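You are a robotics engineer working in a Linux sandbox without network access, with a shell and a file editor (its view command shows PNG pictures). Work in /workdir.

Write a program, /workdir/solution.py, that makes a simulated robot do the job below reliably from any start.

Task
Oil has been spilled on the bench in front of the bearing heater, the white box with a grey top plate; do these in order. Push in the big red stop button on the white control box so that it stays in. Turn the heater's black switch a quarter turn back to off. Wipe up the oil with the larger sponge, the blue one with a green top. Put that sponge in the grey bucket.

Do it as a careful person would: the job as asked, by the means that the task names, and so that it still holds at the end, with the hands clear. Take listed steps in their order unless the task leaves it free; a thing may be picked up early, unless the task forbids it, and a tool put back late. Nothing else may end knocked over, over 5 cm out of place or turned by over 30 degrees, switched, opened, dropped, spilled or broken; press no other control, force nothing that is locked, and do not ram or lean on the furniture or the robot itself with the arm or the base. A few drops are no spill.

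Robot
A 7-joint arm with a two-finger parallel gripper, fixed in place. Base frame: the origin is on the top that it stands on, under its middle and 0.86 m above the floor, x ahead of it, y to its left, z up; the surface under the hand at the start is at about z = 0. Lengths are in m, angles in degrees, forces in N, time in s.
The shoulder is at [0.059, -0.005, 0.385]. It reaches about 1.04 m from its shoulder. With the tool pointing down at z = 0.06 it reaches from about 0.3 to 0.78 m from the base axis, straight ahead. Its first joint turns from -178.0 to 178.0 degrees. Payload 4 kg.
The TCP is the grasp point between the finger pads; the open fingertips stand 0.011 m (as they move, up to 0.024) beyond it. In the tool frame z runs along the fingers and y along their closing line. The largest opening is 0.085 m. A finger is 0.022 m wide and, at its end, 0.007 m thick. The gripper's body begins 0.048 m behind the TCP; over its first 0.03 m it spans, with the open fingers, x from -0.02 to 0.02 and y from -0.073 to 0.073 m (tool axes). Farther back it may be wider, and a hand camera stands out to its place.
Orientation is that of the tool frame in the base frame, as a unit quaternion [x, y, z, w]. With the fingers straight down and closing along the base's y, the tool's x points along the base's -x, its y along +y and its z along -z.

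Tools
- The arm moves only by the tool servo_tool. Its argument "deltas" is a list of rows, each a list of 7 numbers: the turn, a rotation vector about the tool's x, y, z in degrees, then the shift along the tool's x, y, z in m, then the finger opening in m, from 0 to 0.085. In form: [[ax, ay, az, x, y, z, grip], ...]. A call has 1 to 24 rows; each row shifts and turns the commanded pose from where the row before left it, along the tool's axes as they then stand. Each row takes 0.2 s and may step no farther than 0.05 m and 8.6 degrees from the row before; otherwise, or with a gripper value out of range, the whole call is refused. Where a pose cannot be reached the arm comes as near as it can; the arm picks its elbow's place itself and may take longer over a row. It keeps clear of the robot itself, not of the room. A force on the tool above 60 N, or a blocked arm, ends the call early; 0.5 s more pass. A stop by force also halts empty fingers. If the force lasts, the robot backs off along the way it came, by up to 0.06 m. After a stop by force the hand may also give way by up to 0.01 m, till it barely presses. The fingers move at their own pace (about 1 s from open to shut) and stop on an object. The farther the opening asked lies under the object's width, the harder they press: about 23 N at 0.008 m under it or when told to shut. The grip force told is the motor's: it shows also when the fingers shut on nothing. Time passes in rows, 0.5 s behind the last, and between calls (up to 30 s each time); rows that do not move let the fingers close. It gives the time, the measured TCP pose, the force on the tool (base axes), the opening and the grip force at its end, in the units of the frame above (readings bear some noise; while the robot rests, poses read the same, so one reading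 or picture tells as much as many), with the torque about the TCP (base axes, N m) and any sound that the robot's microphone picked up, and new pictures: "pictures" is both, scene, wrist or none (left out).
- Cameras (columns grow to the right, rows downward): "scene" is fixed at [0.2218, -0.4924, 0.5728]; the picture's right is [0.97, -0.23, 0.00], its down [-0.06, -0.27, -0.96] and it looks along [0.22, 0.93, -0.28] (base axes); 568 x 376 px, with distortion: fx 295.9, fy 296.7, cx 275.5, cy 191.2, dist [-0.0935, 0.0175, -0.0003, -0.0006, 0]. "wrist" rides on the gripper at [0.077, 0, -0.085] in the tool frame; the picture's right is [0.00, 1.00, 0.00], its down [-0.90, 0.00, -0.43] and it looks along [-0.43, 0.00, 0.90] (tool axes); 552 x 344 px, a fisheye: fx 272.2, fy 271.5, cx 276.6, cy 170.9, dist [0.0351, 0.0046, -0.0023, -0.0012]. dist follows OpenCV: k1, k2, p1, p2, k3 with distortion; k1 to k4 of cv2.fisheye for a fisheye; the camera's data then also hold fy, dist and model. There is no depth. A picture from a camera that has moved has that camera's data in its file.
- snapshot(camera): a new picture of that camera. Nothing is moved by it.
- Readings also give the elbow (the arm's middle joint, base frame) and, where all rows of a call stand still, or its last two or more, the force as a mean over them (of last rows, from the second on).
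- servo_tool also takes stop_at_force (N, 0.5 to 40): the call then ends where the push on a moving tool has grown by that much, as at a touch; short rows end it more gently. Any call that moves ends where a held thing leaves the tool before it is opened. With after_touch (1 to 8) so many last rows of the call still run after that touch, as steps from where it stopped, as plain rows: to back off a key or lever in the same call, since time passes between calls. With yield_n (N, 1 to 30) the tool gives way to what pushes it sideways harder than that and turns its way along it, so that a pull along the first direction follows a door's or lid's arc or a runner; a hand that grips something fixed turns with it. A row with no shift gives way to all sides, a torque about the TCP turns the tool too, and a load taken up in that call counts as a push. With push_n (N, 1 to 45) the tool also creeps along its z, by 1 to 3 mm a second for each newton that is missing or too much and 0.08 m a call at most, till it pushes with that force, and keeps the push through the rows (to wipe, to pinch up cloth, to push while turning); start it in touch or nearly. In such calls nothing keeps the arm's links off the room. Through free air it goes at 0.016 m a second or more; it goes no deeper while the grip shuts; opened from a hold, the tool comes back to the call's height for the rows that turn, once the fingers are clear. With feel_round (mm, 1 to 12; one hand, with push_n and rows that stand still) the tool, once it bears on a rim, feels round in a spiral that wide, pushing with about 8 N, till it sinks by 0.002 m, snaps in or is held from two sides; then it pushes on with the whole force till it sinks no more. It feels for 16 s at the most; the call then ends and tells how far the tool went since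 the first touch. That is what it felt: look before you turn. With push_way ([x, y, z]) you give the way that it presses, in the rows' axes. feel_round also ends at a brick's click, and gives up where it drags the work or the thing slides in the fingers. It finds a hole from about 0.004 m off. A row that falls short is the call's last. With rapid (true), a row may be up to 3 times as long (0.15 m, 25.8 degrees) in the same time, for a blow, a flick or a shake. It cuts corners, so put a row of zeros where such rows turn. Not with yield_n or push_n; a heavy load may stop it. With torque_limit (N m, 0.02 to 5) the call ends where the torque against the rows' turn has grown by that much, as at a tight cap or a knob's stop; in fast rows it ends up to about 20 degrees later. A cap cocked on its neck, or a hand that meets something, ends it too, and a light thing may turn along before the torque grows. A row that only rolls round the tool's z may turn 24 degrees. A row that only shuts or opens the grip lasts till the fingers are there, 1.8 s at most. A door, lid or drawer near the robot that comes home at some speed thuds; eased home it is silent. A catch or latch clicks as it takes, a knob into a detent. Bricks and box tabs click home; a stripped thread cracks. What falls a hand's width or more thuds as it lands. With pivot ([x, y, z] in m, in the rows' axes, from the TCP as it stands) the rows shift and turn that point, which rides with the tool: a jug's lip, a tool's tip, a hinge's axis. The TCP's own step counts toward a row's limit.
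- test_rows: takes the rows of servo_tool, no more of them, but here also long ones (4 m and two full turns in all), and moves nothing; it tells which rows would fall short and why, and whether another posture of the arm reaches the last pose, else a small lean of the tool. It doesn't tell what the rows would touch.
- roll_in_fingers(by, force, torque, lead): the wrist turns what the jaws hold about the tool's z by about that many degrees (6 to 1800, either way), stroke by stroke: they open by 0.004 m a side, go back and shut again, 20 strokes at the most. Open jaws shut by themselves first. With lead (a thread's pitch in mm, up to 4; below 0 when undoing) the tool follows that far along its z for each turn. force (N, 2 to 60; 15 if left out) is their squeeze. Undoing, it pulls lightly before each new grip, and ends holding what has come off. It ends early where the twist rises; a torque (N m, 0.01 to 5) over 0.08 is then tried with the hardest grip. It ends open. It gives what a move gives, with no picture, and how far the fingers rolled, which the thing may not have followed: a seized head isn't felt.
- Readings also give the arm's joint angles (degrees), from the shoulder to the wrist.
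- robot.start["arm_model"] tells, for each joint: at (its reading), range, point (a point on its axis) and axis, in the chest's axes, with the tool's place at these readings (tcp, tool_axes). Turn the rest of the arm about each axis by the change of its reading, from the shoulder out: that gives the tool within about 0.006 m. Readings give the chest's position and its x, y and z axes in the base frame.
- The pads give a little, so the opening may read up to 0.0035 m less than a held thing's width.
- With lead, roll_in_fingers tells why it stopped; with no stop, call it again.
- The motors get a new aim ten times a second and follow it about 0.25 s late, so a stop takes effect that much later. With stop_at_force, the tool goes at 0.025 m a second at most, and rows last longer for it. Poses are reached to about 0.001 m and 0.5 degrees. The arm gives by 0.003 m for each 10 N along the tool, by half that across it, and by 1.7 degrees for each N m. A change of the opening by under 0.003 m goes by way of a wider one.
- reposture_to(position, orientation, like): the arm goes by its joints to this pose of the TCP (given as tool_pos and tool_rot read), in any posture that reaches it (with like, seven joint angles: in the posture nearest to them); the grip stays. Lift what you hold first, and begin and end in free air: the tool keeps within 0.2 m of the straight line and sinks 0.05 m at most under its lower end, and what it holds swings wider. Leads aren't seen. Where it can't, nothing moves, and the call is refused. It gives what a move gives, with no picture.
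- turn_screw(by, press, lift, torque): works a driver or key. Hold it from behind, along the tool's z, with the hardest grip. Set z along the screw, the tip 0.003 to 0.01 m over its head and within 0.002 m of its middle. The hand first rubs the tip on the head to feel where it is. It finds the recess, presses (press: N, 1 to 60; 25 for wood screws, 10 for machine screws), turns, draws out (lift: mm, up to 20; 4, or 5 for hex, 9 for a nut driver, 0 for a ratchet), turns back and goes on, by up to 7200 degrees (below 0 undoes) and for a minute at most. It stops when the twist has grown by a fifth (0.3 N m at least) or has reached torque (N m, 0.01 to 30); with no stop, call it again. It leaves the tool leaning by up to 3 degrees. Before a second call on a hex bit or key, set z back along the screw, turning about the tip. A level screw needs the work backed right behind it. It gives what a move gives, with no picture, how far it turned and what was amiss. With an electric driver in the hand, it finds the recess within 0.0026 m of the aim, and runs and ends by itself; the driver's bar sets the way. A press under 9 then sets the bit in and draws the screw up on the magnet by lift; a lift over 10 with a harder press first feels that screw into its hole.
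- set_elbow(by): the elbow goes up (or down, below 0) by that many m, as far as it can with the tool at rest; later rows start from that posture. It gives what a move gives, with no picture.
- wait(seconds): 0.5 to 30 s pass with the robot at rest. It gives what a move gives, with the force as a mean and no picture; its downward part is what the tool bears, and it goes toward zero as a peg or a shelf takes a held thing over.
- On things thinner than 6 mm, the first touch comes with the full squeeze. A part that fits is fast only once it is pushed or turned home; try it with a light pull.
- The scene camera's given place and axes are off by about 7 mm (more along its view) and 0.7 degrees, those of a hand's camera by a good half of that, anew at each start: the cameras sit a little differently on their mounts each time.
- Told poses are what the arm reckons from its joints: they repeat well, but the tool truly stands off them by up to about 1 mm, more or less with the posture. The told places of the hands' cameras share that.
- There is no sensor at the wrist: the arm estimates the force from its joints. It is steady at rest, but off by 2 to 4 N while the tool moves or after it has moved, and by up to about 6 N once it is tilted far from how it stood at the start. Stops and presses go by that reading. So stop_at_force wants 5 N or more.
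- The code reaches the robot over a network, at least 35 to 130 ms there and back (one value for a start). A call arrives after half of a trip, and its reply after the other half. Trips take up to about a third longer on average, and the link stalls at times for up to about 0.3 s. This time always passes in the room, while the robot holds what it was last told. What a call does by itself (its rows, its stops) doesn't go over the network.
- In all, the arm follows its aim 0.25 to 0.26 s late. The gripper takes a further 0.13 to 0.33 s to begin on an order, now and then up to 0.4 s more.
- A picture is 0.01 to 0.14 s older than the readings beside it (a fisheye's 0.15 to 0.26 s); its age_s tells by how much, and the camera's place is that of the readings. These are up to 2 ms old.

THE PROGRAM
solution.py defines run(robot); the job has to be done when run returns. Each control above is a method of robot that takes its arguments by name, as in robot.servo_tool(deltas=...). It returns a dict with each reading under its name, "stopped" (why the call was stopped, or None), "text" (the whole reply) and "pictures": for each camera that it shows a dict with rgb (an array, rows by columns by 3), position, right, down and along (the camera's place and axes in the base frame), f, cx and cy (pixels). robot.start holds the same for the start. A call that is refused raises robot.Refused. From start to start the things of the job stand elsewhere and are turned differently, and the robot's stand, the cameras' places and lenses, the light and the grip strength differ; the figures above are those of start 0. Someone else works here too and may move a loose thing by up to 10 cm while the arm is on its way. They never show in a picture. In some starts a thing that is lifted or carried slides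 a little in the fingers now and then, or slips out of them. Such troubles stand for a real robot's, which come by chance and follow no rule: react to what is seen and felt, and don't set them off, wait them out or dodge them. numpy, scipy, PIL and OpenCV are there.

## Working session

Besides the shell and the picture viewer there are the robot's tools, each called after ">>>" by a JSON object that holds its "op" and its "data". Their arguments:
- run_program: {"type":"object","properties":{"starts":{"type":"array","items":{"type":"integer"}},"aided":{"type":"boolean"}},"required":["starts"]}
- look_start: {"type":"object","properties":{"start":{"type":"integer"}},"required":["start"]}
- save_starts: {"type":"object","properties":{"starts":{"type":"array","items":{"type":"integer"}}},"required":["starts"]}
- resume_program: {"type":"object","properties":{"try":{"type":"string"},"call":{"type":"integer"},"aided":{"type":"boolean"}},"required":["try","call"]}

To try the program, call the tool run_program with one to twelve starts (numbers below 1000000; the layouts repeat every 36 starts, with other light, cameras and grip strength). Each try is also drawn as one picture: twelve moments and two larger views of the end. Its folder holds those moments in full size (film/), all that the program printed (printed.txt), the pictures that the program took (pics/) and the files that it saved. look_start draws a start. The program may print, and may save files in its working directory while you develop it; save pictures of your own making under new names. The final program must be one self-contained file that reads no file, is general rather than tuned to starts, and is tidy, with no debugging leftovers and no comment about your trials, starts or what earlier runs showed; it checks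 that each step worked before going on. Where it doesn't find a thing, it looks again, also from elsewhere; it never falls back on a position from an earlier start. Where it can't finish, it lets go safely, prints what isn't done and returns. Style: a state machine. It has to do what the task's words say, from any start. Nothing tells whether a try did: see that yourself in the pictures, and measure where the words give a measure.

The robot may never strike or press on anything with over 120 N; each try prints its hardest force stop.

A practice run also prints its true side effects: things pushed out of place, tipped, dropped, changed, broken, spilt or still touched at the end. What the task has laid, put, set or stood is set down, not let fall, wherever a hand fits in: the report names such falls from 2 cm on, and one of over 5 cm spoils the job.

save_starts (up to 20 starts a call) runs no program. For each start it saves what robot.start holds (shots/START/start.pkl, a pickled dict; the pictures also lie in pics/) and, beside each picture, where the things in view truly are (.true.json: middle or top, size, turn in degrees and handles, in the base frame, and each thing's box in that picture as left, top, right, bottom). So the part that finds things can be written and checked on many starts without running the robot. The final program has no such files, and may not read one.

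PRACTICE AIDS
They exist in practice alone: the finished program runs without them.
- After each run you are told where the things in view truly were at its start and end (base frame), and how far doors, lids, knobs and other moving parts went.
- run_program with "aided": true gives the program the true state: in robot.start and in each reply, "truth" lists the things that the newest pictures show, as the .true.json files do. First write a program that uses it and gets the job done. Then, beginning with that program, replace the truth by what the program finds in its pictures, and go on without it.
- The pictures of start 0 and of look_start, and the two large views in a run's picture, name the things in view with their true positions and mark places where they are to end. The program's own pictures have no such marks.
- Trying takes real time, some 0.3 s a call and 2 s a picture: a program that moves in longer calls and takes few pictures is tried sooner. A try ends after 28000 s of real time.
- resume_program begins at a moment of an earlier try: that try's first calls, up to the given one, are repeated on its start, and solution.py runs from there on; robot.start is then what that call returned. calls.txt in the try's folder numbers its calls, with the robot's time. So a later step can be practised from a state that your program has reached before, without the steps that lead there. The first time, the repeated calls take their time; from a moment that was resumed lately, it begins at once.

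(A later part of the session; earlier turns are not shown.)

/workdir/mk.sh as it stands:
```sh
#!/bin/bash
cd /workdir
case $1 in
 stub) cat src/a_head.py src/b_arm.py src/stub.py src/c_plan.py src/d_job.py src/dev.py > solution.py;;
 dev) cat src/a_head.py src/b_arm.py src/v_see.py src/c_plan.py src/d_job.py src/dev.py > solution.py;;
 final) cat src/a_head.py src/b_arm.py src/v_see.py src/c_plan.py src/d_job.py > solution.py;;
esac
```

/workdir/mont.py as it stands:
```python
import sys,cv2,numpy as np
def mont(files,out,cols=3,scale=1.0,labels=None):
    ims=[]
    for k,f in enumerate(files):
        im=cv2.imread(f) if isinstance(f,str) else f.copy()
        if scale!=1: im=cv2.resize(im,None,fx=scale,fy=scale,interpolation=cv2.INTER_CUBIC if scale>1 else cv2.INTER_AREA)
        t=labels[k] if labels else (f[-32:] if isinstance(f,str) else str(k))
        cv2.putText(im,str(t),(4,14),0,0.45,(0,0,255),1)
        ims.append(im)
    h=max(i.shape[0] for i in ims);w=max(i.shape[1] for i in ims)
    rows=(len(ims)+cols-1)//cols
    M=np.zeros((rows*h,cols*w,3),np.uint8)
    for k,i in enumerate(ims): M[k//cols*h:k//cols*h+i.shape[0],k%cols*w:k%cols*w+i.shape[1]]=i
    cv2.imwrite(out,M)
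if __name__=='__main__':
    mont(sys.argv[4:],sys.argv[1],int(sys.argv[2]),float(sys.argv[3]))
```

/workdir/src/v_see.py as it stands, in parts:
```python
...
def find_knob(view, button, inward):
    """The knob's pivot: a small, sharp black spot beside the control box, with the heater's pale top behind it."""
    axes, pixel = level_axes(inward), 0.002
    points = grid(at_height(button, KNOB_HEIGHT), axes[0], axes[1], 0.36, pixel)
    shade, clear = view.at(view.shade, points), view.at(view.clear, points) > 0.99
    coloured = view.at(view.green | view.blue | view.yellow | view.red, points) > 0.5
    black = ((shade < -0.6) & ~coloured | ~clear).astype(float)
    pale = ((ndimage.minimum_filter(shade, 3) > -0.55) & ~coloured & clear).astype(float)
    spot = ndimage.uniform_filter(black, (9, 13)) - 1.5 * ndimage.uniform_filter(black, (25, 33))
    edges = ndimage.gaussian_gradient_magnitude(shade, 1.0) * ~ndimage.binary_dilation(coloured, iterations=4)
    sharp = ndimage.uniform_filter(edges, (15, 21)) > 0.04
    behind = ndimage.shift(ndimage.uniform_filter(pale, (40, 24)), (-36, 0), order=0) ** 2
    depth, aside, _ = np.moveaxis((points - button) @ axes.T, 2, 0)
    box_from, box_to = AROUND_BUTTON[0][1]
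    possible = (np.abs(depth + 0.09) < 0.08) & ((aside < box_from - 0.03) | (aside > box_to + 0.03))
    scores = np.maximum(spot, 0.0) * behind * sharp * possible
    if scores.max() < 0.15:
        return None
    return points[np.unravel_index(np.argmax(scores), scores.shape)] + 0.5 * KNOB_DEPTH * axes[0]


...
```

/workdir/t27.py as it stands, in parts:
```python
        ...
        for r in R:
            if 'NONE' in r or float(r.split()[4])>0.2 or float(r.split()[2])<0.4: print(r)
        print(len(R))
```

View /workdir/v/a.png

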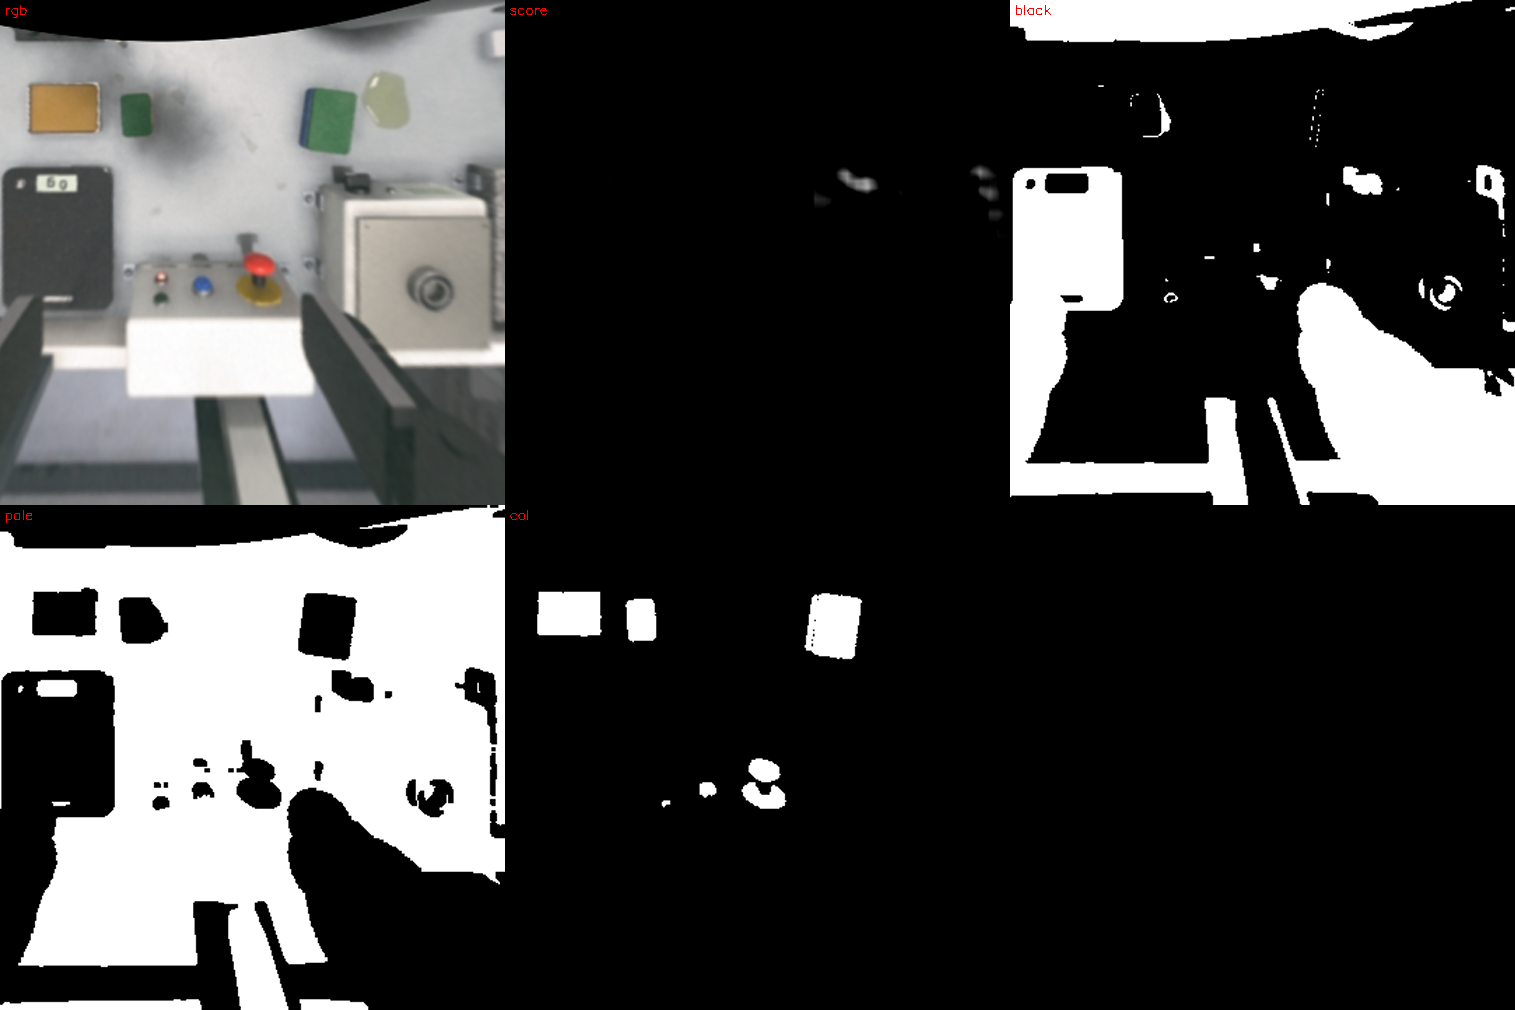

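```bash
cd /workdir && python3 - <<'EOF'
p='src/v_see.py'; s=open(p).read()
s=s.replace("    behind = ndimage.shift(ndimage.uniform_filter(pale, (40, 24)), (-36, 0), order=0) ** 2\n",
"    behind = ndimage.shift(ndimage.uniform_filter(pale, (30, 60), mode='constant'), (-31, -20), order=0) ** 2\n")
open(p,'w').write(s)
EOF
sed -i 's/float(r.split()\[4\])>0.2/float(r.split()[4])>0.1/' t27.py; python3 t27.py all
```

```text
017_start361 true 0.49 other 0.09 at [-0.11 -0.2 ]
/010_start15 true 0.41 other 0.11 at [-0.08  0.08]
/010_start23 true 0.49 other 0.21 at [-0.09  0.11]
/010_start33 true 0.52 other 0.31 at [-0.05  0.11]
/012_start67 true 0.48 other 0.11 at [-0.11 -0.2 ]
/013_start43 true 0.57 other 0.11 at [-0.11 -0.2 ]
/013_start51 true 0.39 other 0.14 at [-0.08  0.08]
/014_start49 true 0.57 other 0.11 at [-0.11 -0.2 ]
/014_start60 true 0.43 other 0.12 at [-0.11 -0.2 ]
15_start1003 true 0.45 other 0.11 at [-0.12 -0.2 ]
15_start3021 true 0.49 other 0.24 at [-0.04  0.11]
_start777777 true 0.46 other 0.27 at [-0.05  0.11]
017_start363 true 0.50 other 0.11 at [-0.11 -0.21]
017_start383 true 0.51 other 0.18 at [-0.09  0.11]
56
```

```bash
cd /workdir && ./mk.sh final && python3 -c "import ast;ast.parse(open('solution.py').read())" && awk 'length>120' solution.py | wc -l && sed -n '/^def find_knob/,/^def find_controls/p' solution.py
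```

```text
0
def find_knob(view, button, inward):
    """The knob's pivot: a small, sharp black spot beside the control box, with the heater's pale top behind it."""
    axes, pixel = level_axes(inward), 0.002
    points = grid(at_height(button, KNOB_HEIGHT), axes[0], axes[1], 0.36, pixel)
    shade, clear = view.at(view.shade, points), view.at(view.clear, points) > 0.99
    coloured = view.at(view.green | view.blue | view.yellow | view.red, points) > 0.5
    black = ((shade < -0.6) & ~coloured | ~clear).astype(float)
    pale = ((ndimage.minimum_filter(shade, 3) > -0.55) & ~coloured & clear).astype(float)
    spot = ndimage.uniform_filter(black, (9, 13)) - 1.5 * ndimage.uniform_filter(black, (25, 33))
    edges = ndimage.gaussian_gradient_magnitude(shade, 1.0) * ~ndimage.binary_dilation(coloured, iterations=4)
    sharp = ndimage.uniform_filter(edges, (15, 21)) > 0.04
    behind = ndimage.shift(ndimage.uniform_filter(pale, (30, 60), mode='constant'), (-31, -20), order=0) ** 2
    depth, aside, _ = np.moveaxis((points - button) @ axes.T, 2, 0)
    box_from, box_to = AROUND_BUTTON[0][1]
    possible = (np.abs(depth + 0.09) < 0.08) & ((aside < box_from - 0.03) | (aside > box_to + 0.03))
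    scores = np.maximum(spot, 0.0) * behind * sharp * possible
    if scores.max() < 0.15:
        return None
    return points[np.unravel_index(np.argmax(scores), scores.shape)] + 0.5 * KNOB_DEPTH * axes[0]


def find_controls(views):
```

>>> {"op": "run_program", "data": {"starts": [721,735,736,742,744,746,747,748,750,752,753,755]}}

```text
start 721: the program ran to its end; ended at 147 s after 91 calls; force stops 0; side effects: none; picture: runs/018_start721/film.png
truly, at the start (base frame, m): cell stop button middle [0.671, -0.049, 0.075], slid to 0.0 (shut 0.0, open 0.006); heater switch middle [0.708, 0.129, 0.045], turned to 90.0 degrees (shut 0.0, open 90.0); cleaning sponge middle [0.525, 0.12, 0.016]; bucket middle [0.36, 0.383, 0.133], turned -59.0 degrees; bucket handle middle [0.246, 0.314, 0.238], turned to 93.0 degrees (shut 93.0, open -93.0)
truly, at the end (base frame, m): cell stop button middle [0.675, -0.053, 0.075], slid to 0.006 (shut 0.0, open 0.006); heater switch middle [0.708, 0.129, 0.045], turned to -0.0 degrees (shut 0.0, open 90.0); cleaning sponge middle [0.376, 0.386, 0.02]; bucket middle [0.36, 0.383, 0.133], turned -59.0 degrees; bucket handle middle [0.246, 0.314, 0.238], turned to 93.0 degrees (shut 93.0, open -93.0)
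truly, parts that move: cell stop button slides from 0 (shut) to 6 (open) mm: 0 at the start, 0 to 6 on the way, 6 at the end; heater switch turns from 0 (shut) to 90 (open) degrees: 90 at the start, -0 to 90 on the way, -0 at the end; bucket handle turns from 93 (shut) to -93 (open) degrees: 93 at the start, 93 to 93 on the way, 93 at the end; reset button slides from 0 (shut) to 4 (open) mm: -0 at the start, -0 to -0 on the way, -0 at the end; bench scale tare button slides from 0 (shut) to 2 (open) mm: -0 at the start, -0 to -0 on the way, -0 at the end; degreaser spray bottle trigger turns from 0 (shut) to 20 (open) degrees: -0 at the start, -0 to -0 on the way, -0 at the end; gauge lifting handle slides from 0 (shut) to 42 (open) mm: -0 at the start, -0 to -0 on the way, -0 at the end
The stop button stays 5.3 mm in; heard: click.
The switch stands 53 degrees from off.
The switch stands 1 degrees from off.
The job is done.

start 735: the program ran to its end; ended at 167 s after 110 calls; force stops 0; side effects: none; picture: runs/018_start735/film.png
truly, at the start (base frame, m): cell stop button middle [0.742, 0.022, 0.075], slid to 0.0 (shut 0.0, open 0.006); heater switch middle [0.779, 0.2, 0.045], turned to 90.0 degrees (shut 0.0, open 90.0); cleaning sponge middle [0.696, 0.244, 0.016]; bucket middle [0.549, 0.447, 0.133], turned 131.0 degrees
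truly, at the end (base frame, m): cell stop button middle [0.746, 0.018, 0.075], slid to 0.006 (shut 0.0, open 0.006); heater switch middle [0.779, 0.2, 0.045], turned to -0.0 degrees (shut 0.0, open 90.0); cleaning sponge middle [0.55, 0.452, 0.02]; bucket middle [0.549, 0.447, 0.133], turned 131.0 degrees; bucket handle middle [0.648, 0.535, 0.238], turned to 93.0 degrees (shut 93.0, open -93.0); aluminium blank middle [0.813, 0.531, 0.01], turned -130.0 degrees
truly, parts that move: cell stop button slides from 0 (shut) to 6 (open) mm: 0 at the start, 0 to 6 on the way, 6 at the end; heater switch turns from 0 (shut) to 90 (open) degrees: 90 at the start, -0 to 90 on the way, -0 at the end; bucket handle turns from 93 (shut) to -93 (open) degrees: 93 at the start, 93 to 93 on the way, 93 at the end; degreaser spray bottle trigger turns from 0 (shut) to 20 (open) degrees: -0 at the start, -0 to -0 on the way, -0 at the end; bench scale tare button slides from 0 (shut) to 2 (open) mm: -0 at the start, -0 to -0 on the way, -0 at the end; reset button slides from 0 (shut) to 4 (open) mm: -0 at the start, -0 to -0 on the way, -0 at the end; gauge lifting handle slides from 0 (shut) to 42 (open) mm: -0 at the start, -0 to -0 on the way, -0 at the end
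The stop button stays 5.8 mm in; heard: click.
The switch stands 0 degrees from off.
The job is done.

start 736: the program ran to its end; ended at 163 s after 92 calls; force stops 0; side effects: none; picture: runs/018_start736/film.png
truly, at the start (base frame, m): cell stop button middle [0.671, -0.049, 0.075], slid to 0.0 (shut 0.0, open 0.006); heater switch middle [0.708, 0.129, 0.045], turned to 90.0 degrees (shut 0.0, open 90.0); cleaning sponge middle [0.546, 0.023, 0.016]; bucket middle [0.293, 0.291, 0.133], turned 152.0 degrees; degreaser spray bottle trigger middle [0.411, -0.381, 0.18], turned to -0.0 degrees (shut 0.0, open 20.0)
truly, at the end (base frame, m): cell stop button middle [0.675, -0.053, 0.075], slid to 0.006 (shut 0.0, open 0.006); heater switch middle [0.708, 0.129, 0.045], turned to -0.0 degrees (shut 0.0, open 90.0); cleaning sponge middle [0.302, 0.296, 0.02]; bucket middle [0.293, 0.291, 0.133], turned 152.0 degrees; bucket handle middle [0.355, 0.409, 0.238], turned to 93.0 degrees (shut 93.0, open -93.0)
truly, parts that move: cell stop button slides from 0 (shut) to 6 (open) mm: 0 at the start, 0 to 6 on the way, 6 at the end; heater switch turns from 0 (shut) to 90 (open) degrees: 90 at the start, -0 to 90 on the way, -0 at the end; degreaser spray bottle trigger turns from 0 (shut) to 20 (open) degrees: -0 at the start, -0 to -0 on the way, -0 at the end; bucket handle turns from 93 (shut) to -93 (open) degrees: 93 at the start, 93 to 93 on the way, 93 at the end; reset button slides from 0 (shut) to 4 (open) mm: -0 at the start, -0 to -0 on the way, -0 at the end; bench scale tare button slides from 0 (shut) to 2 (open) mm: -0 at the start, -0 to -0 on the way, -0 at the end; gauge lifting handle slides from 0 (shut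) to 42 (open) mm: -0 at the start, -0 to -0 on the way, -0 at the end; middle bench drawer slides from 0 (shut) to 380 (open) mm: 0 at the start, 0 to 0 on the way, 0 at the end
The stop button stays 6.0 mm in; heard: click.
The switch stands 52 degrees from off.
The switch stands 0 degrees from off.
The job is done.

start 742: the program ran to its end; ended at 179 s after 109 calls; force stops 0; side effects: none; picture: runs/018_start742/film.png
truly, at the start (base frame, m): cell stop button middle [0.706, -0.013, 0.075], slid to 0.0 (shut 0.0, open 0.006); heater switch middle [0.744, 0.165, 0.045], turned to 90.0 degrees (shut 0.0, open 90.0); cleaning sponge middle [0.656, 0.125, 0.016]; bucket middle [0.405, 0.373, 0.133], turned 125.0 degrees; degreaser spray bottle trigger middle [0.446, -0.346, 0.18], turned to -0.0 degrees (shut 0.0, open 20.0); degreaser spray bottle middle [0.424, -0.368, 0.112], turned -135.0 degrees; bench scale tare button middle [0.395, -0.19, 0.019], slid to -0.0 (shut 0.0, open 0.002); rubber stamp middle [0.325, -0.254, 0.039], turned -135.0 degrees
truly, at the end (base frame, m): cell stop button middle [0.711, -0.017, 0.075], slid to 0.006 (shut 0.0, open 0.006); heater switch middle [0.744, 0.165, 0.045], turned to -0.0 degrees (shut 0.0, open 90.0); cleaning sponge middle [0.418, 0.381, 0.02]; bucket middle [0.405, 0.373, 0.133], turned 125.0 degrees; bucket handle middle [0.514, 0.448, 0.238], turned to 93.0 degrees (shut 93.0, open -93.0); dowel pin middle [0.354, 0.071, 0.028], turned -45.0 degrees
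truly, parts that move: cell stop button slides from 0 (shut) to 6 (open) mm: 0 at the start, 0 to 6 on the way, 6 at the end; heater switch turns from 0 (shut) to 90 (open) degrees: 90 at the start, -0 to 90 on the way, -0 at the end; degreaser spray bottle trigger turns from 0 (shut) to 20 (open) degrees: -0 at the start, -0 to -0 on the way, -0 at the end; bench scale tare button slides from 0 (shut) to 2 (open) mm: -0 at the start, -0 to -0 on the way, -0 at the end; bucket handle turns from 93 (shut) to -93 (open) degrees: 93 at the start, 93 to 93 on the way, 93 at the end; reset button slides from 0 (shut) to 4 (open) mm: -0 at the start, -0 to -0 on the way, -0 at the end; gauge lifting handle slides from 0 (shut) to 42 (open) mm: -0 at the start, -0 to -0 on the way, -0 at the end
The stop button stays 5.2 mm in; heard: click.
The switch stands 1 degrees from off.
The job is done.

start 744: the program ran to its end; ended at 184 s after 119 calls; force stops 0; side effects: none; picture: runs/018_start744/film.png
truly, at the start (base frame, m): cell stop button middle [0.671, -0.049, 0.075], slid to 0.0 (shut 0.0, open 0.006); heater switch middle [0.708, 0.129, 0.045], turned to 90.0 degrees (shut 0.0, open 90.0); cleaning sponge middle [0.602, 0.132, 0.016]; bucket middle [0.385, 0.407, 0.133], turned 143.0 degrees; bucket handle middle [0.464, 0.514, 0.238], turned to 93.0 degrees (shut 93.0, open -93.0)
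truly, at the end (base frame, m): cell stop button middle [0.675, -0.053, 0.075], slid to 0.006 (shut 0.0, open 0.006); heater switch middle [0.708, 0.129, 0.045], turned to -0.0 degrees (shut 0.0, open 90.0); cleaning sponge middle [0.402, 0.41, 0.02]; bucket middle [0.385, 0.407, 0.133], turned 143.0 degrees; bucket handle middle [0.464, 0.514, 0.238], turned to 93.0 degrees (shut 93.0, open -93.0)
truly, parts that move: cell stop button slides from 0 (shut) to 6 (open) mm: 0 at the start, 0 to 6 on the way, 6 at the end; heater switch turns from 0 (shut) to 90 (open) degrees: 90 at the start, -0 to 90 on the way, -0 at the end; bucket handle turns from 93 (shut) to -93 (open) degrees: 93 at the start, 93 to 93 on the way, 93 at the end; reset button slides from 0 (shut) to 4 (open) mm: -0 at the start, -0 to -0 on the way, -0 at the end; bench scale tare button slides from 0 (shut) to 2 (open) mm: -0 at the start, -0 to -0 on the way, -0 at the end; degreaser spray bottle trigger turns from 0 (shut) to 20 (open) degrees: -0 at the start, -0 to -0 on the way, -0 at the end; gauge lifting handle slides from 0 (shut) to 42 (open) mm: -0 at the start, -0 to -0 on the way, -0 at the end; middle bench drawer slides from 0 (shut) to 380 (open) mm: 0 at the start, 0 to 0 on the way, 0 at the end
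The stop button stays 6.1 mm in; heard: click.
The switch stands 51 degrees from off.
The switch stands 0 degrees from off.
The job is done.

start 746: the program ran to its end; ended at 140 s after 84 calls; force stops 0; side effects: none; picture: runs/018_start746/film.png
truly, at the start (base frame, m): cell stop button middle [0.671, -0.049, 0.075], slid to 0.0 (shut 0.0, open 0.006); heater switch middle [0.708, 0.129, 0.045], turned to 90.0 degrees (shut 0.0, open 90.0); cleaning sponge middle [0.551, 0.166, 0.016]; bucket middle [0.41, 0.371, 0.133], turned -153.0 degrees; bucket handle middle [0.351, 0.489, 0.238], turned to 93.0 degrees (shut 93.0, open -93.0)
truly, at the end (base frame, m): cell stop button middle [0.675, -0.053, 0.075], slid to 0.006 (shut 0.0, open 0.006); heater switch middle [0.708, 0.129, 0.045], turned to -0.0 degrees (shut 0.0, open 90.0); cleaning sponge middle [0.412, 0.359, 0.02]; bucket middle [0.41, 0.371, 0.133], turned -153.0 degrees; bucket handle middle [0.351, 0.489, 0.238], turned to 93.0 degrees (shut 93.0, open -93.0)
truly, parts that move: cell stop button slides from 0 (shut) to 6 (open) mm: 0 at the start, 0 to 6 on the way, 6 at the end; heater switch turns from 0 (shut) to 90 (open) degrees: 90 at the start, -0 to 90 on the way, -0 at the end; bucket handle turns from 93 (shut) to -93 (open) degrees: 93 at the start, 93 to 93 on the way, 93 at the end; reset button slides from 0 (shut) to 4 (open) mm: -0 at the start, -0 to -0 on the way, -0 at the end; bench scale tare button slides from 0 (shut) to 2 (open) mm: -0 at the start, -0 to -0 on the way, -0 at the end; degreaser spray bottle trigger turns from 0 (shut) to 20 (open) degrees: -0 at the start, -0 to -0 on the way, -0 at the end; gauge lifting handle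 slides from 0 (shut) to 42 (open) mm: -0 at the start, -0 to -0 on the way, -0 at the end
The stop button stays 6.4 mm in; heard: click.
The switch stands 1 degrees from off.
The job is done.

start 747: the program ran to its end; ended at 154 s after 94 calls; force stops 0; side effects: none; picture: runs/018_start747/film.png
truly, at the start (base frame, m): cell stop button middle [0.706, -0.013, 0.075], slid to 0.0 (shut 0.0, open 0.006); heater switch middle [0.744, 0.165, 0.045], turned to 90.0 degrees (shut 0.0, open 90.0); cleaning sponge middle [0.516, 0.116, 0.016]; bucket middle [0.393, 0.396, 0.133], turned 49.0 degrees
truly, at the end (base frame, m): cell stop button middle [0.711, -0.017, 0.075], slid to 0.006 (shut 0.0, open 0.006); heater switch middle [0.744, 0.165, 0.045], turned to -0.0 degrees (shut 0.0, open 90.0); cleaning sponge middle [0.404, 0.403, 0.02]; bucket middle [0.393, 0.396, 0.133], turned 49.0 degrees; bucket handle middle [0.493, 0.309, 0.238], turned to 93.0 degrees (shut 93.0, open -93.0)
truly, parts that move: cell stop button slides from 0 (shut) to 6 (open) mm: 0 at the start, 0 to 6 on the way, 6 at the end; heater switch turns from 0 (shut) to 90 (open) degrees: 90 at the start, -0 to 90 on the way, -0 at the end; bucket handle turns from 93 (shut) to -93 (open) degrees: 93 at the start, 93 to 93 on the way, 93 at the end; reset button slides from 0 (shut) to 4 (open) mm: -0 at the start, -0 to -0 on the way, -0 at the end; bench scale tare button slides from 0 (shut) to 2 (open) mm: -0 at the start, -0 to -0 on the way, -0 at the end; gauge lifting handle slides from 0 (shut) to 42 (open) mm: -0 at the start, -0 to -0 on the way, -0 at the end; degreaser spray bottle trigger turns from 0 (shut) to 20 (open) degrees: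 -0 at the start, -0 to -0 on the way, -0 at the end
The stop button stays 5.9 mm in; heard: click.
The switch stands 53 degrees from off.
The switch stands -1 degrees from off.
The job is done.

start 748: the program ran to its end; ended at 138 s after 86 calls; force stops 0; side effects: none; picture: runs/018_start748/film.png
truly, at the start (base frame, m): cell stop button middle [0.671, -0.049, 0.075], slid to 0.0 (shut 0.0, open 0.006); heater switch middle [0.708, 0.129, 0.045], turned to 90.0 degrees (shut 0.0, open 90.0); cleaning sponge middle [0.52, 0.094, 0.016]; bucket middle [0.368, 0.309, 0.133], turned 123.0 degrees
truly, at the end (base frame, m): cell stop button middle [0.675, -0.053, 0.075], slid to 0.006 (shut 0.0, open 0.006); heater switch middle [0.708, 0.129, 0.045], turned to 0.0 degrees (shut 0.0, open 90.0); cleaning sponge middle [0.361, 0.308, 0.02]; bucket middle [0.368, 0.309, 0.133], turned 123.0 degrees; bucket handle middle [0.479, 0.382, 0.238], turned to 93.0 degrees (shut 93.0, open -93.0); dowel pin middle [0.318, 0.035, 0.028], turned -45.0 degrees; dowel pin middle [0.258, 0.018, 0.036], turned -45.0 degrees
truly, parts that move: cell stop button slides from 0 (shut) to 6 (open) mm: 0 at the start, 0 to 6 on the way, 6 at the end; heater switch turns from 0 (shut) to 90 (open) degrees: 90 at the start, -0 to 90 on the way, 0 at the end; bucket handle turns from 93 (shut) to -93 (open) degrees: 93 at the start, 93 to 93 on the way, 93 at the end; reset button slides from 0 (shut) to 4 (open) mm: -0 at the start, -0 to -0 on the way, -0 at the end; bench scale tare button slides from 0 (shut) to 2 (open) mm: -0 at the start, -0 to -0 on the way, -0 at the end; degreaser spray bottle trigger turns from 0 (shut) to 20 (open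) degrees: -0 at the start, -0 to -0 on the way, -0 at the end; gauge lifting handle slides from 0 (shut) to 42 (open) mm: -0 at the start, -0 to -0 on the way, -0 at the end
The stop button stays 6.0 mm in; heard: click.
The switch stands 0 degrees from off.
The job is done.

start 750: the program ran to its end; ended at 132 s after 83 calls; force stops 0; side effects: none; picture: runs/018_start750/film.png
truly, at the start (base frame, m): cell stop button middle [0.636, -0.084, 0.075], slid to 0.0 (shut 0.0, open 0.006); heater switch middle [0.673, 0.094, 0.045], turned to 90.0 degrees (shut 0.0, open 90.0); cleaning sponge middle [0.501, 0.068, 0.016]; bucket middle [0.332, 0.315, 0.133], turned -89.0 degrees; bucket handle middle [0.199, 0.311, 0.238], turned to 93.0 degrees (shut 93.0, open -93.0)
truly, at the end (base frame, m): cell stop button middle [0.64, -0.088, 0.075], slid to 0.006 (shut 0.0, open 0.006); heater switch middle [0.673, 0.094, 0.045], turned to 0.0 degrees (shut 0.0, open 90.0); cleaning sponge middle [0.341, 0.322, 0.02]; bucket middle [0.332, 0.315, 0.133], turned -89.0 degrees; bucket handle middle [0.199, 0.311, 0.238], turned to 93.0 degrees (shut 93.0, open -93.0)
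truly, parts that move: cell stop button slides from 0 (shut) to 6 (open) mm: 0 at the start, 0 to 6 on the way, 6 at the end; heater switch turns from 0 (shut) to 90 (open) degrees: 90 at the start, -0 to 90 on the way, 0 at the end; bucket handle turns from 93 (shut) to -93 (open) degrees: 93 at the start, 93 to 93 on the way, 93 at the end; reset button slides from 0 (shut) to 4 (open) mm: -0 at the start, -0 to -0 on the way, -0 at the end; bench scale tare button slides from 0 (shut) to 2 (open) mm: -0 at the start, -0 to -0 on the way, -0 at the end; degreaser spray bottle trigger turns from 0 (shut) to 20 (open) degrees: -0 at the start, -0 to -0 on the way, -0 at the end; gauge lifting handle slides from 0 (shut) to 42 (open) mm: -0 at the start, -0 to -0 on the way, -0 at the end
The stop button stays 6.7 mm in; heard: click.
The switch stands -1 degrees from off.
The job is done.

start 752: the program ran to its end; ended at 143 s after 84 calls; force stops 0; side effects: none; picture: runs/018_start752/film.png
truly, at the start (base frame, m): cell stop button middle [0.671, -0.049, 0.075], slid to 0.0 (shut 0.0, open 0.006); heater switch middle [0.708, 0.129, 0.045], turned to 90.0 degrees (shut 0.0, open 90.0); cleaning sponge middle [0.636, -0.021, 0.016]; bucket middle [0.341, 0.361, 0.133], turned 133.0 degrees
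truly, at the end (base frame, m): cell stop button middle [0.675, -0.053, 0.075], slid to 0.006 (shut 0.0, open 0.006); heater switch middle [0.708, 0.129, 0.045], turned to -0.0 degrees (shut 0.0, open 90.0); cleaning sponge middle [0.343, 0.366, 0.02]; bucket middle [0.341, 0.361, 0.133], turned 133.0 degrees; bucket handle middle [0.438, 0.451, 0.238], turned to 93.0 degrees (shut 93.0, open -93.0)
truly, parts that move: cell stop button slides from 0 (shut) to 6 (open) mm: 0 at the start, 0 to 6 on the way, 6 at the end; heater switch turns from 0 (shut) to 90 (open) degrees: 90 at the start, -0 to 90 on the way, -0 at the end; bucket handle turns from 93 (shut) to -93 (open) degrees: 93 at the start, 93 to 93 on the way, 93 at the end; reset button slides from 0 (shut) to 4 (open) mm: -0 at the start, -0 to -0 on the way, -0 at the end; bench scale tare button slides from 0 (shut) to 2 (open) mm: -0 at the start, -0 to -0 on the way, -0 at the end; degreaser spray bottle trigger turns from 0 (shut) to 20 (open) degrees: -0 at the start, -0 to -0 on the way, -0 at the end; gauge lifting handle slides from 0 (shut) to 42 (open) mm: -0 at the start, -0 to -0 on the way, -0 at the end; middle bench drawer slides from 0 (shut) to 380 (open) mm: 0 at the start, 0 to 0 on the way, 0 at the end
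The stop button stays 6.0 mm in; heard: click.
The switch stands 0 degrees from off.
The job is done.

start 753: the program ran to its end; ended at 178 s after 113 calls; force stops 0; side effects: none; picture: runs/018_start753/film.png
truly, at the start (base frame, m): cell stop button middle [0.671, -0.049, 0.075], slid to 0.0 (shut 0.0, open 0.006); heater switch middle [0.708, 0.129, 0.045], turned to 90.0 degrees (shut 0.0, open 90.0); cleaning sponge middle [0.685, 0.025, 0.017]; bucket middle [0.329, 0.336, 0.133], turned -59.0 degrees; bucket handle middle [0.215, 0.268, 0.238], turned to 93.0 degrees (shut 93.0, open -93.0)
truly, at the end (base frame, m): cell stop button middle [0.675, -0.053, 0.075], slid to 0.006 (shut 0.0, open 0.006); heater switch middle [0.708, 0.129, 0.045], turned to -0.0 degrees (shut 0.0, open 90.0); cleaning sponge middle [0.343, 0.339, 0.02]; bucket middle [0.329, 0.336, 0.133], turned -59.0 degrees; bucket handle middle [0.215, 0.268, 0.238], turned to 93.0 degrees (shut 93.0, open -93.0); dowel pin middle [0.318, 0.035, 0.028], turned -45.0 degrees
truly, parts that move: cell stop button slides from 0 (shut) to 6 (open) mm: 0 at the start, 0 to 6 on the way, 6 at the end; heater switch turns from 0 (shut) to 90 (open) degrees: 90 at the start, -0 to 90 on the way, -0 at the end; bucket handle turns from 93 (shut) to -93 (open) degrees: 93 at the start, 93 to 93 on the way, 93 at the end; reset button slides from 0 (shut) to 4 (open) mm: -0 at the start, -0 to -0 on the way, -0 at the end; bench scale tare button slides from 0 (shut) to 2 (open) mm: -0 at the start, -0 to -0 on the way, -0 at the end; gauge lifting handle slides from 0 (shut) to 42 (open) mm: -0 at the start, -0 to -0 on the way, -0 at the end; degreaser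 spray bottle trigger turns from 0 (shut) to 20 (open) degrees: -0 at the start, -0 to -0 on the way, -0 at the end
The stop button stays 6.0 mm in; heard: click.
The switch stands 52 degrees from off.
The switch stands 1 degrees from off.
The job is done.

start 755: the program ran to its end; ended at 140 s after 84 calls; force stops 0; side effects: none; picture: runs/018_start755/film.png
truly, at the start (base frame, m): cell stop button middle [0.706, -0.013, 0.075], slid to 0.0 (shut 0.0, open 0.006); heater switch middle [0.744, 0.165, 0.045], turned to 90.0 degrees (shut 0.0, open 90.0); cleaning sponge middle [0.618, 0.096, 0.016]; bucket middle [0.433, 0.377, 0.133], turned 29.0 degrees; bucket handle middle [0.498, 0.261, 0.238], turned to 93.0 degrees (shut 93.0, open -93.0); dowel pin middle [0.354, 0.071, 0.028], turned -45.0 degrees; oiling sponge middle [0.447, 0.009, 0.015]
truly, at the end (base frame, m): cell stop button middle [0.711, -0.017, 0.075], slid to 0.006 (shut 0.0, open 0.006); heater switch middle [0.744, 0.165, 0.045], turned to 0.0 degrees (shut 0.0, open 90.0); cleaning sponge middle [0.441, 0.394, 0.02]; bucket middle [0.433, 0.377, 0.133], turned 29.0 degrees; bucket handle middle [0.498, 0.261, 0.238], turned to 93.0 degrees (shut 93.0, open -93.0)
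truly, parts that move: cell stop button slides from 0 (shut) to 6 (open) mm: 0 at the start, 0 to 6 on the way, 6 at the end; heater switch turns from 0 (shut) to 90 (open) degrees: 90 at the start, -0 to 90 on the way, 0 at the end; bucket handle turns from 93 (shut) to -93 (open) degrees: 93 at the start, 93 to 93 on the way, 93 at the end; reset button slides from 0 (shut) to 4 (open) mm: -0 at the start, -0 to -0 on the way, -0 at the end; bench scale tare button slides from 0 (shut) to 2 (open) mm: -0 at the start, -0 to -0 on the way, -0 at the end; gauge lifting handle slides from 0 (shut) to 42 (open) mm: -0 at the start, -0 to -0 on the way, -0 at the end
The stop button stays 6.2 mm in; heard: click.
The switch stands 0 degrees from off.
The job is done.
```

```bash
cd /workdir && cp solution.py good_final.py && python3 - <<'EOF'
import glob,cv2,numpy as np
from mont import mont
ims=[];lab=[]
for d in sorted(glob.glob('/workdir/runs/018_*')):
    P=sorted(glob.glob(d+'/pics/*_wrist.png'))
    ims.append(np.hstack([cv2.imread(P[2])[:180,330:490],cv2.imread(P[-4])[:180,150:410],cv2.imread(P[-1])[50:230,205:355]])); lab.append(d[-8:])
mont(ims,'v/b.png',3,0.95,lab)
EOF
grep -c "truth\|pickle\|\[test\]" solution.py; tail -3 solution.py
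```

```text
0

def run(robot):
    Job(robot).run()
```

View /workdir/v/b.png

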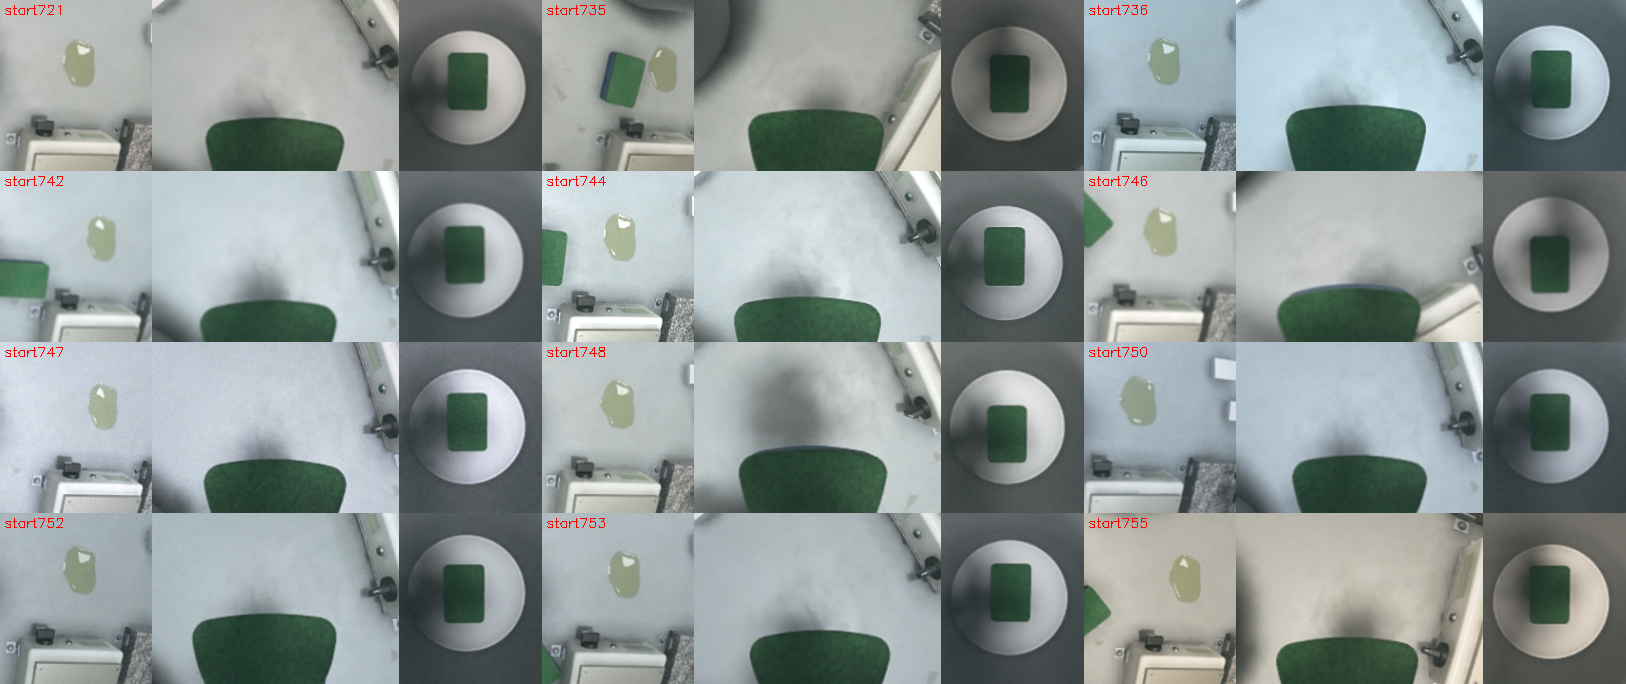

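View /workdir/runs/018_start735/film.png

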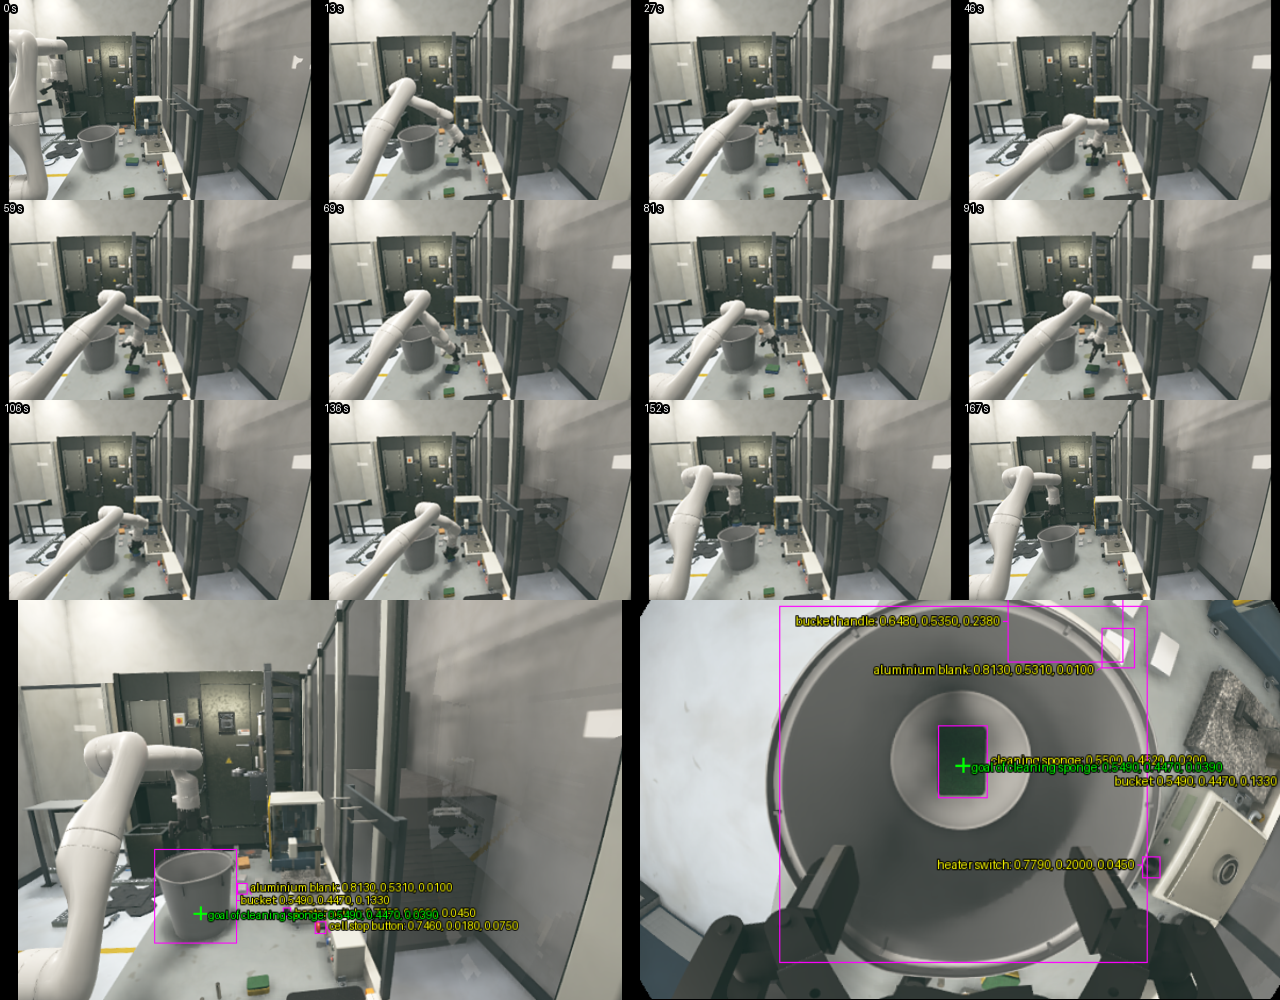

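```bash
cd /workdir && cmp solution.py good_final.py && echo same && python3 -c "import ast;ast.parse(open('solution.py').read());print('parses')" && wc -l solution.py && grep -nE "open\(|truth|imwrite|pickle|np\.load|np\.save" solution.py; ls -d runs/018_* | wc -l; for d in runs/018_*; do echo "$d: $(tail -n 1 $d/printed.txt)"; done
```

```text
same
parses
1236 solution.py
12
runs/018_start721: The job is done.
runs/018_start735: The job is done.
runs/018_start736: The job is done.
runs/018_start742: The job is done.
runs/018_start744: The job is done.
runs/018_start746: The job is done.
runs/018_start747: The job is done.
runs/018_start748: The job is done.
runs/018_start750: The job is done.
runs/018_start752: The job is done.
runs/018_start753: The job is done.
runs/018_start755: The job is done.
```

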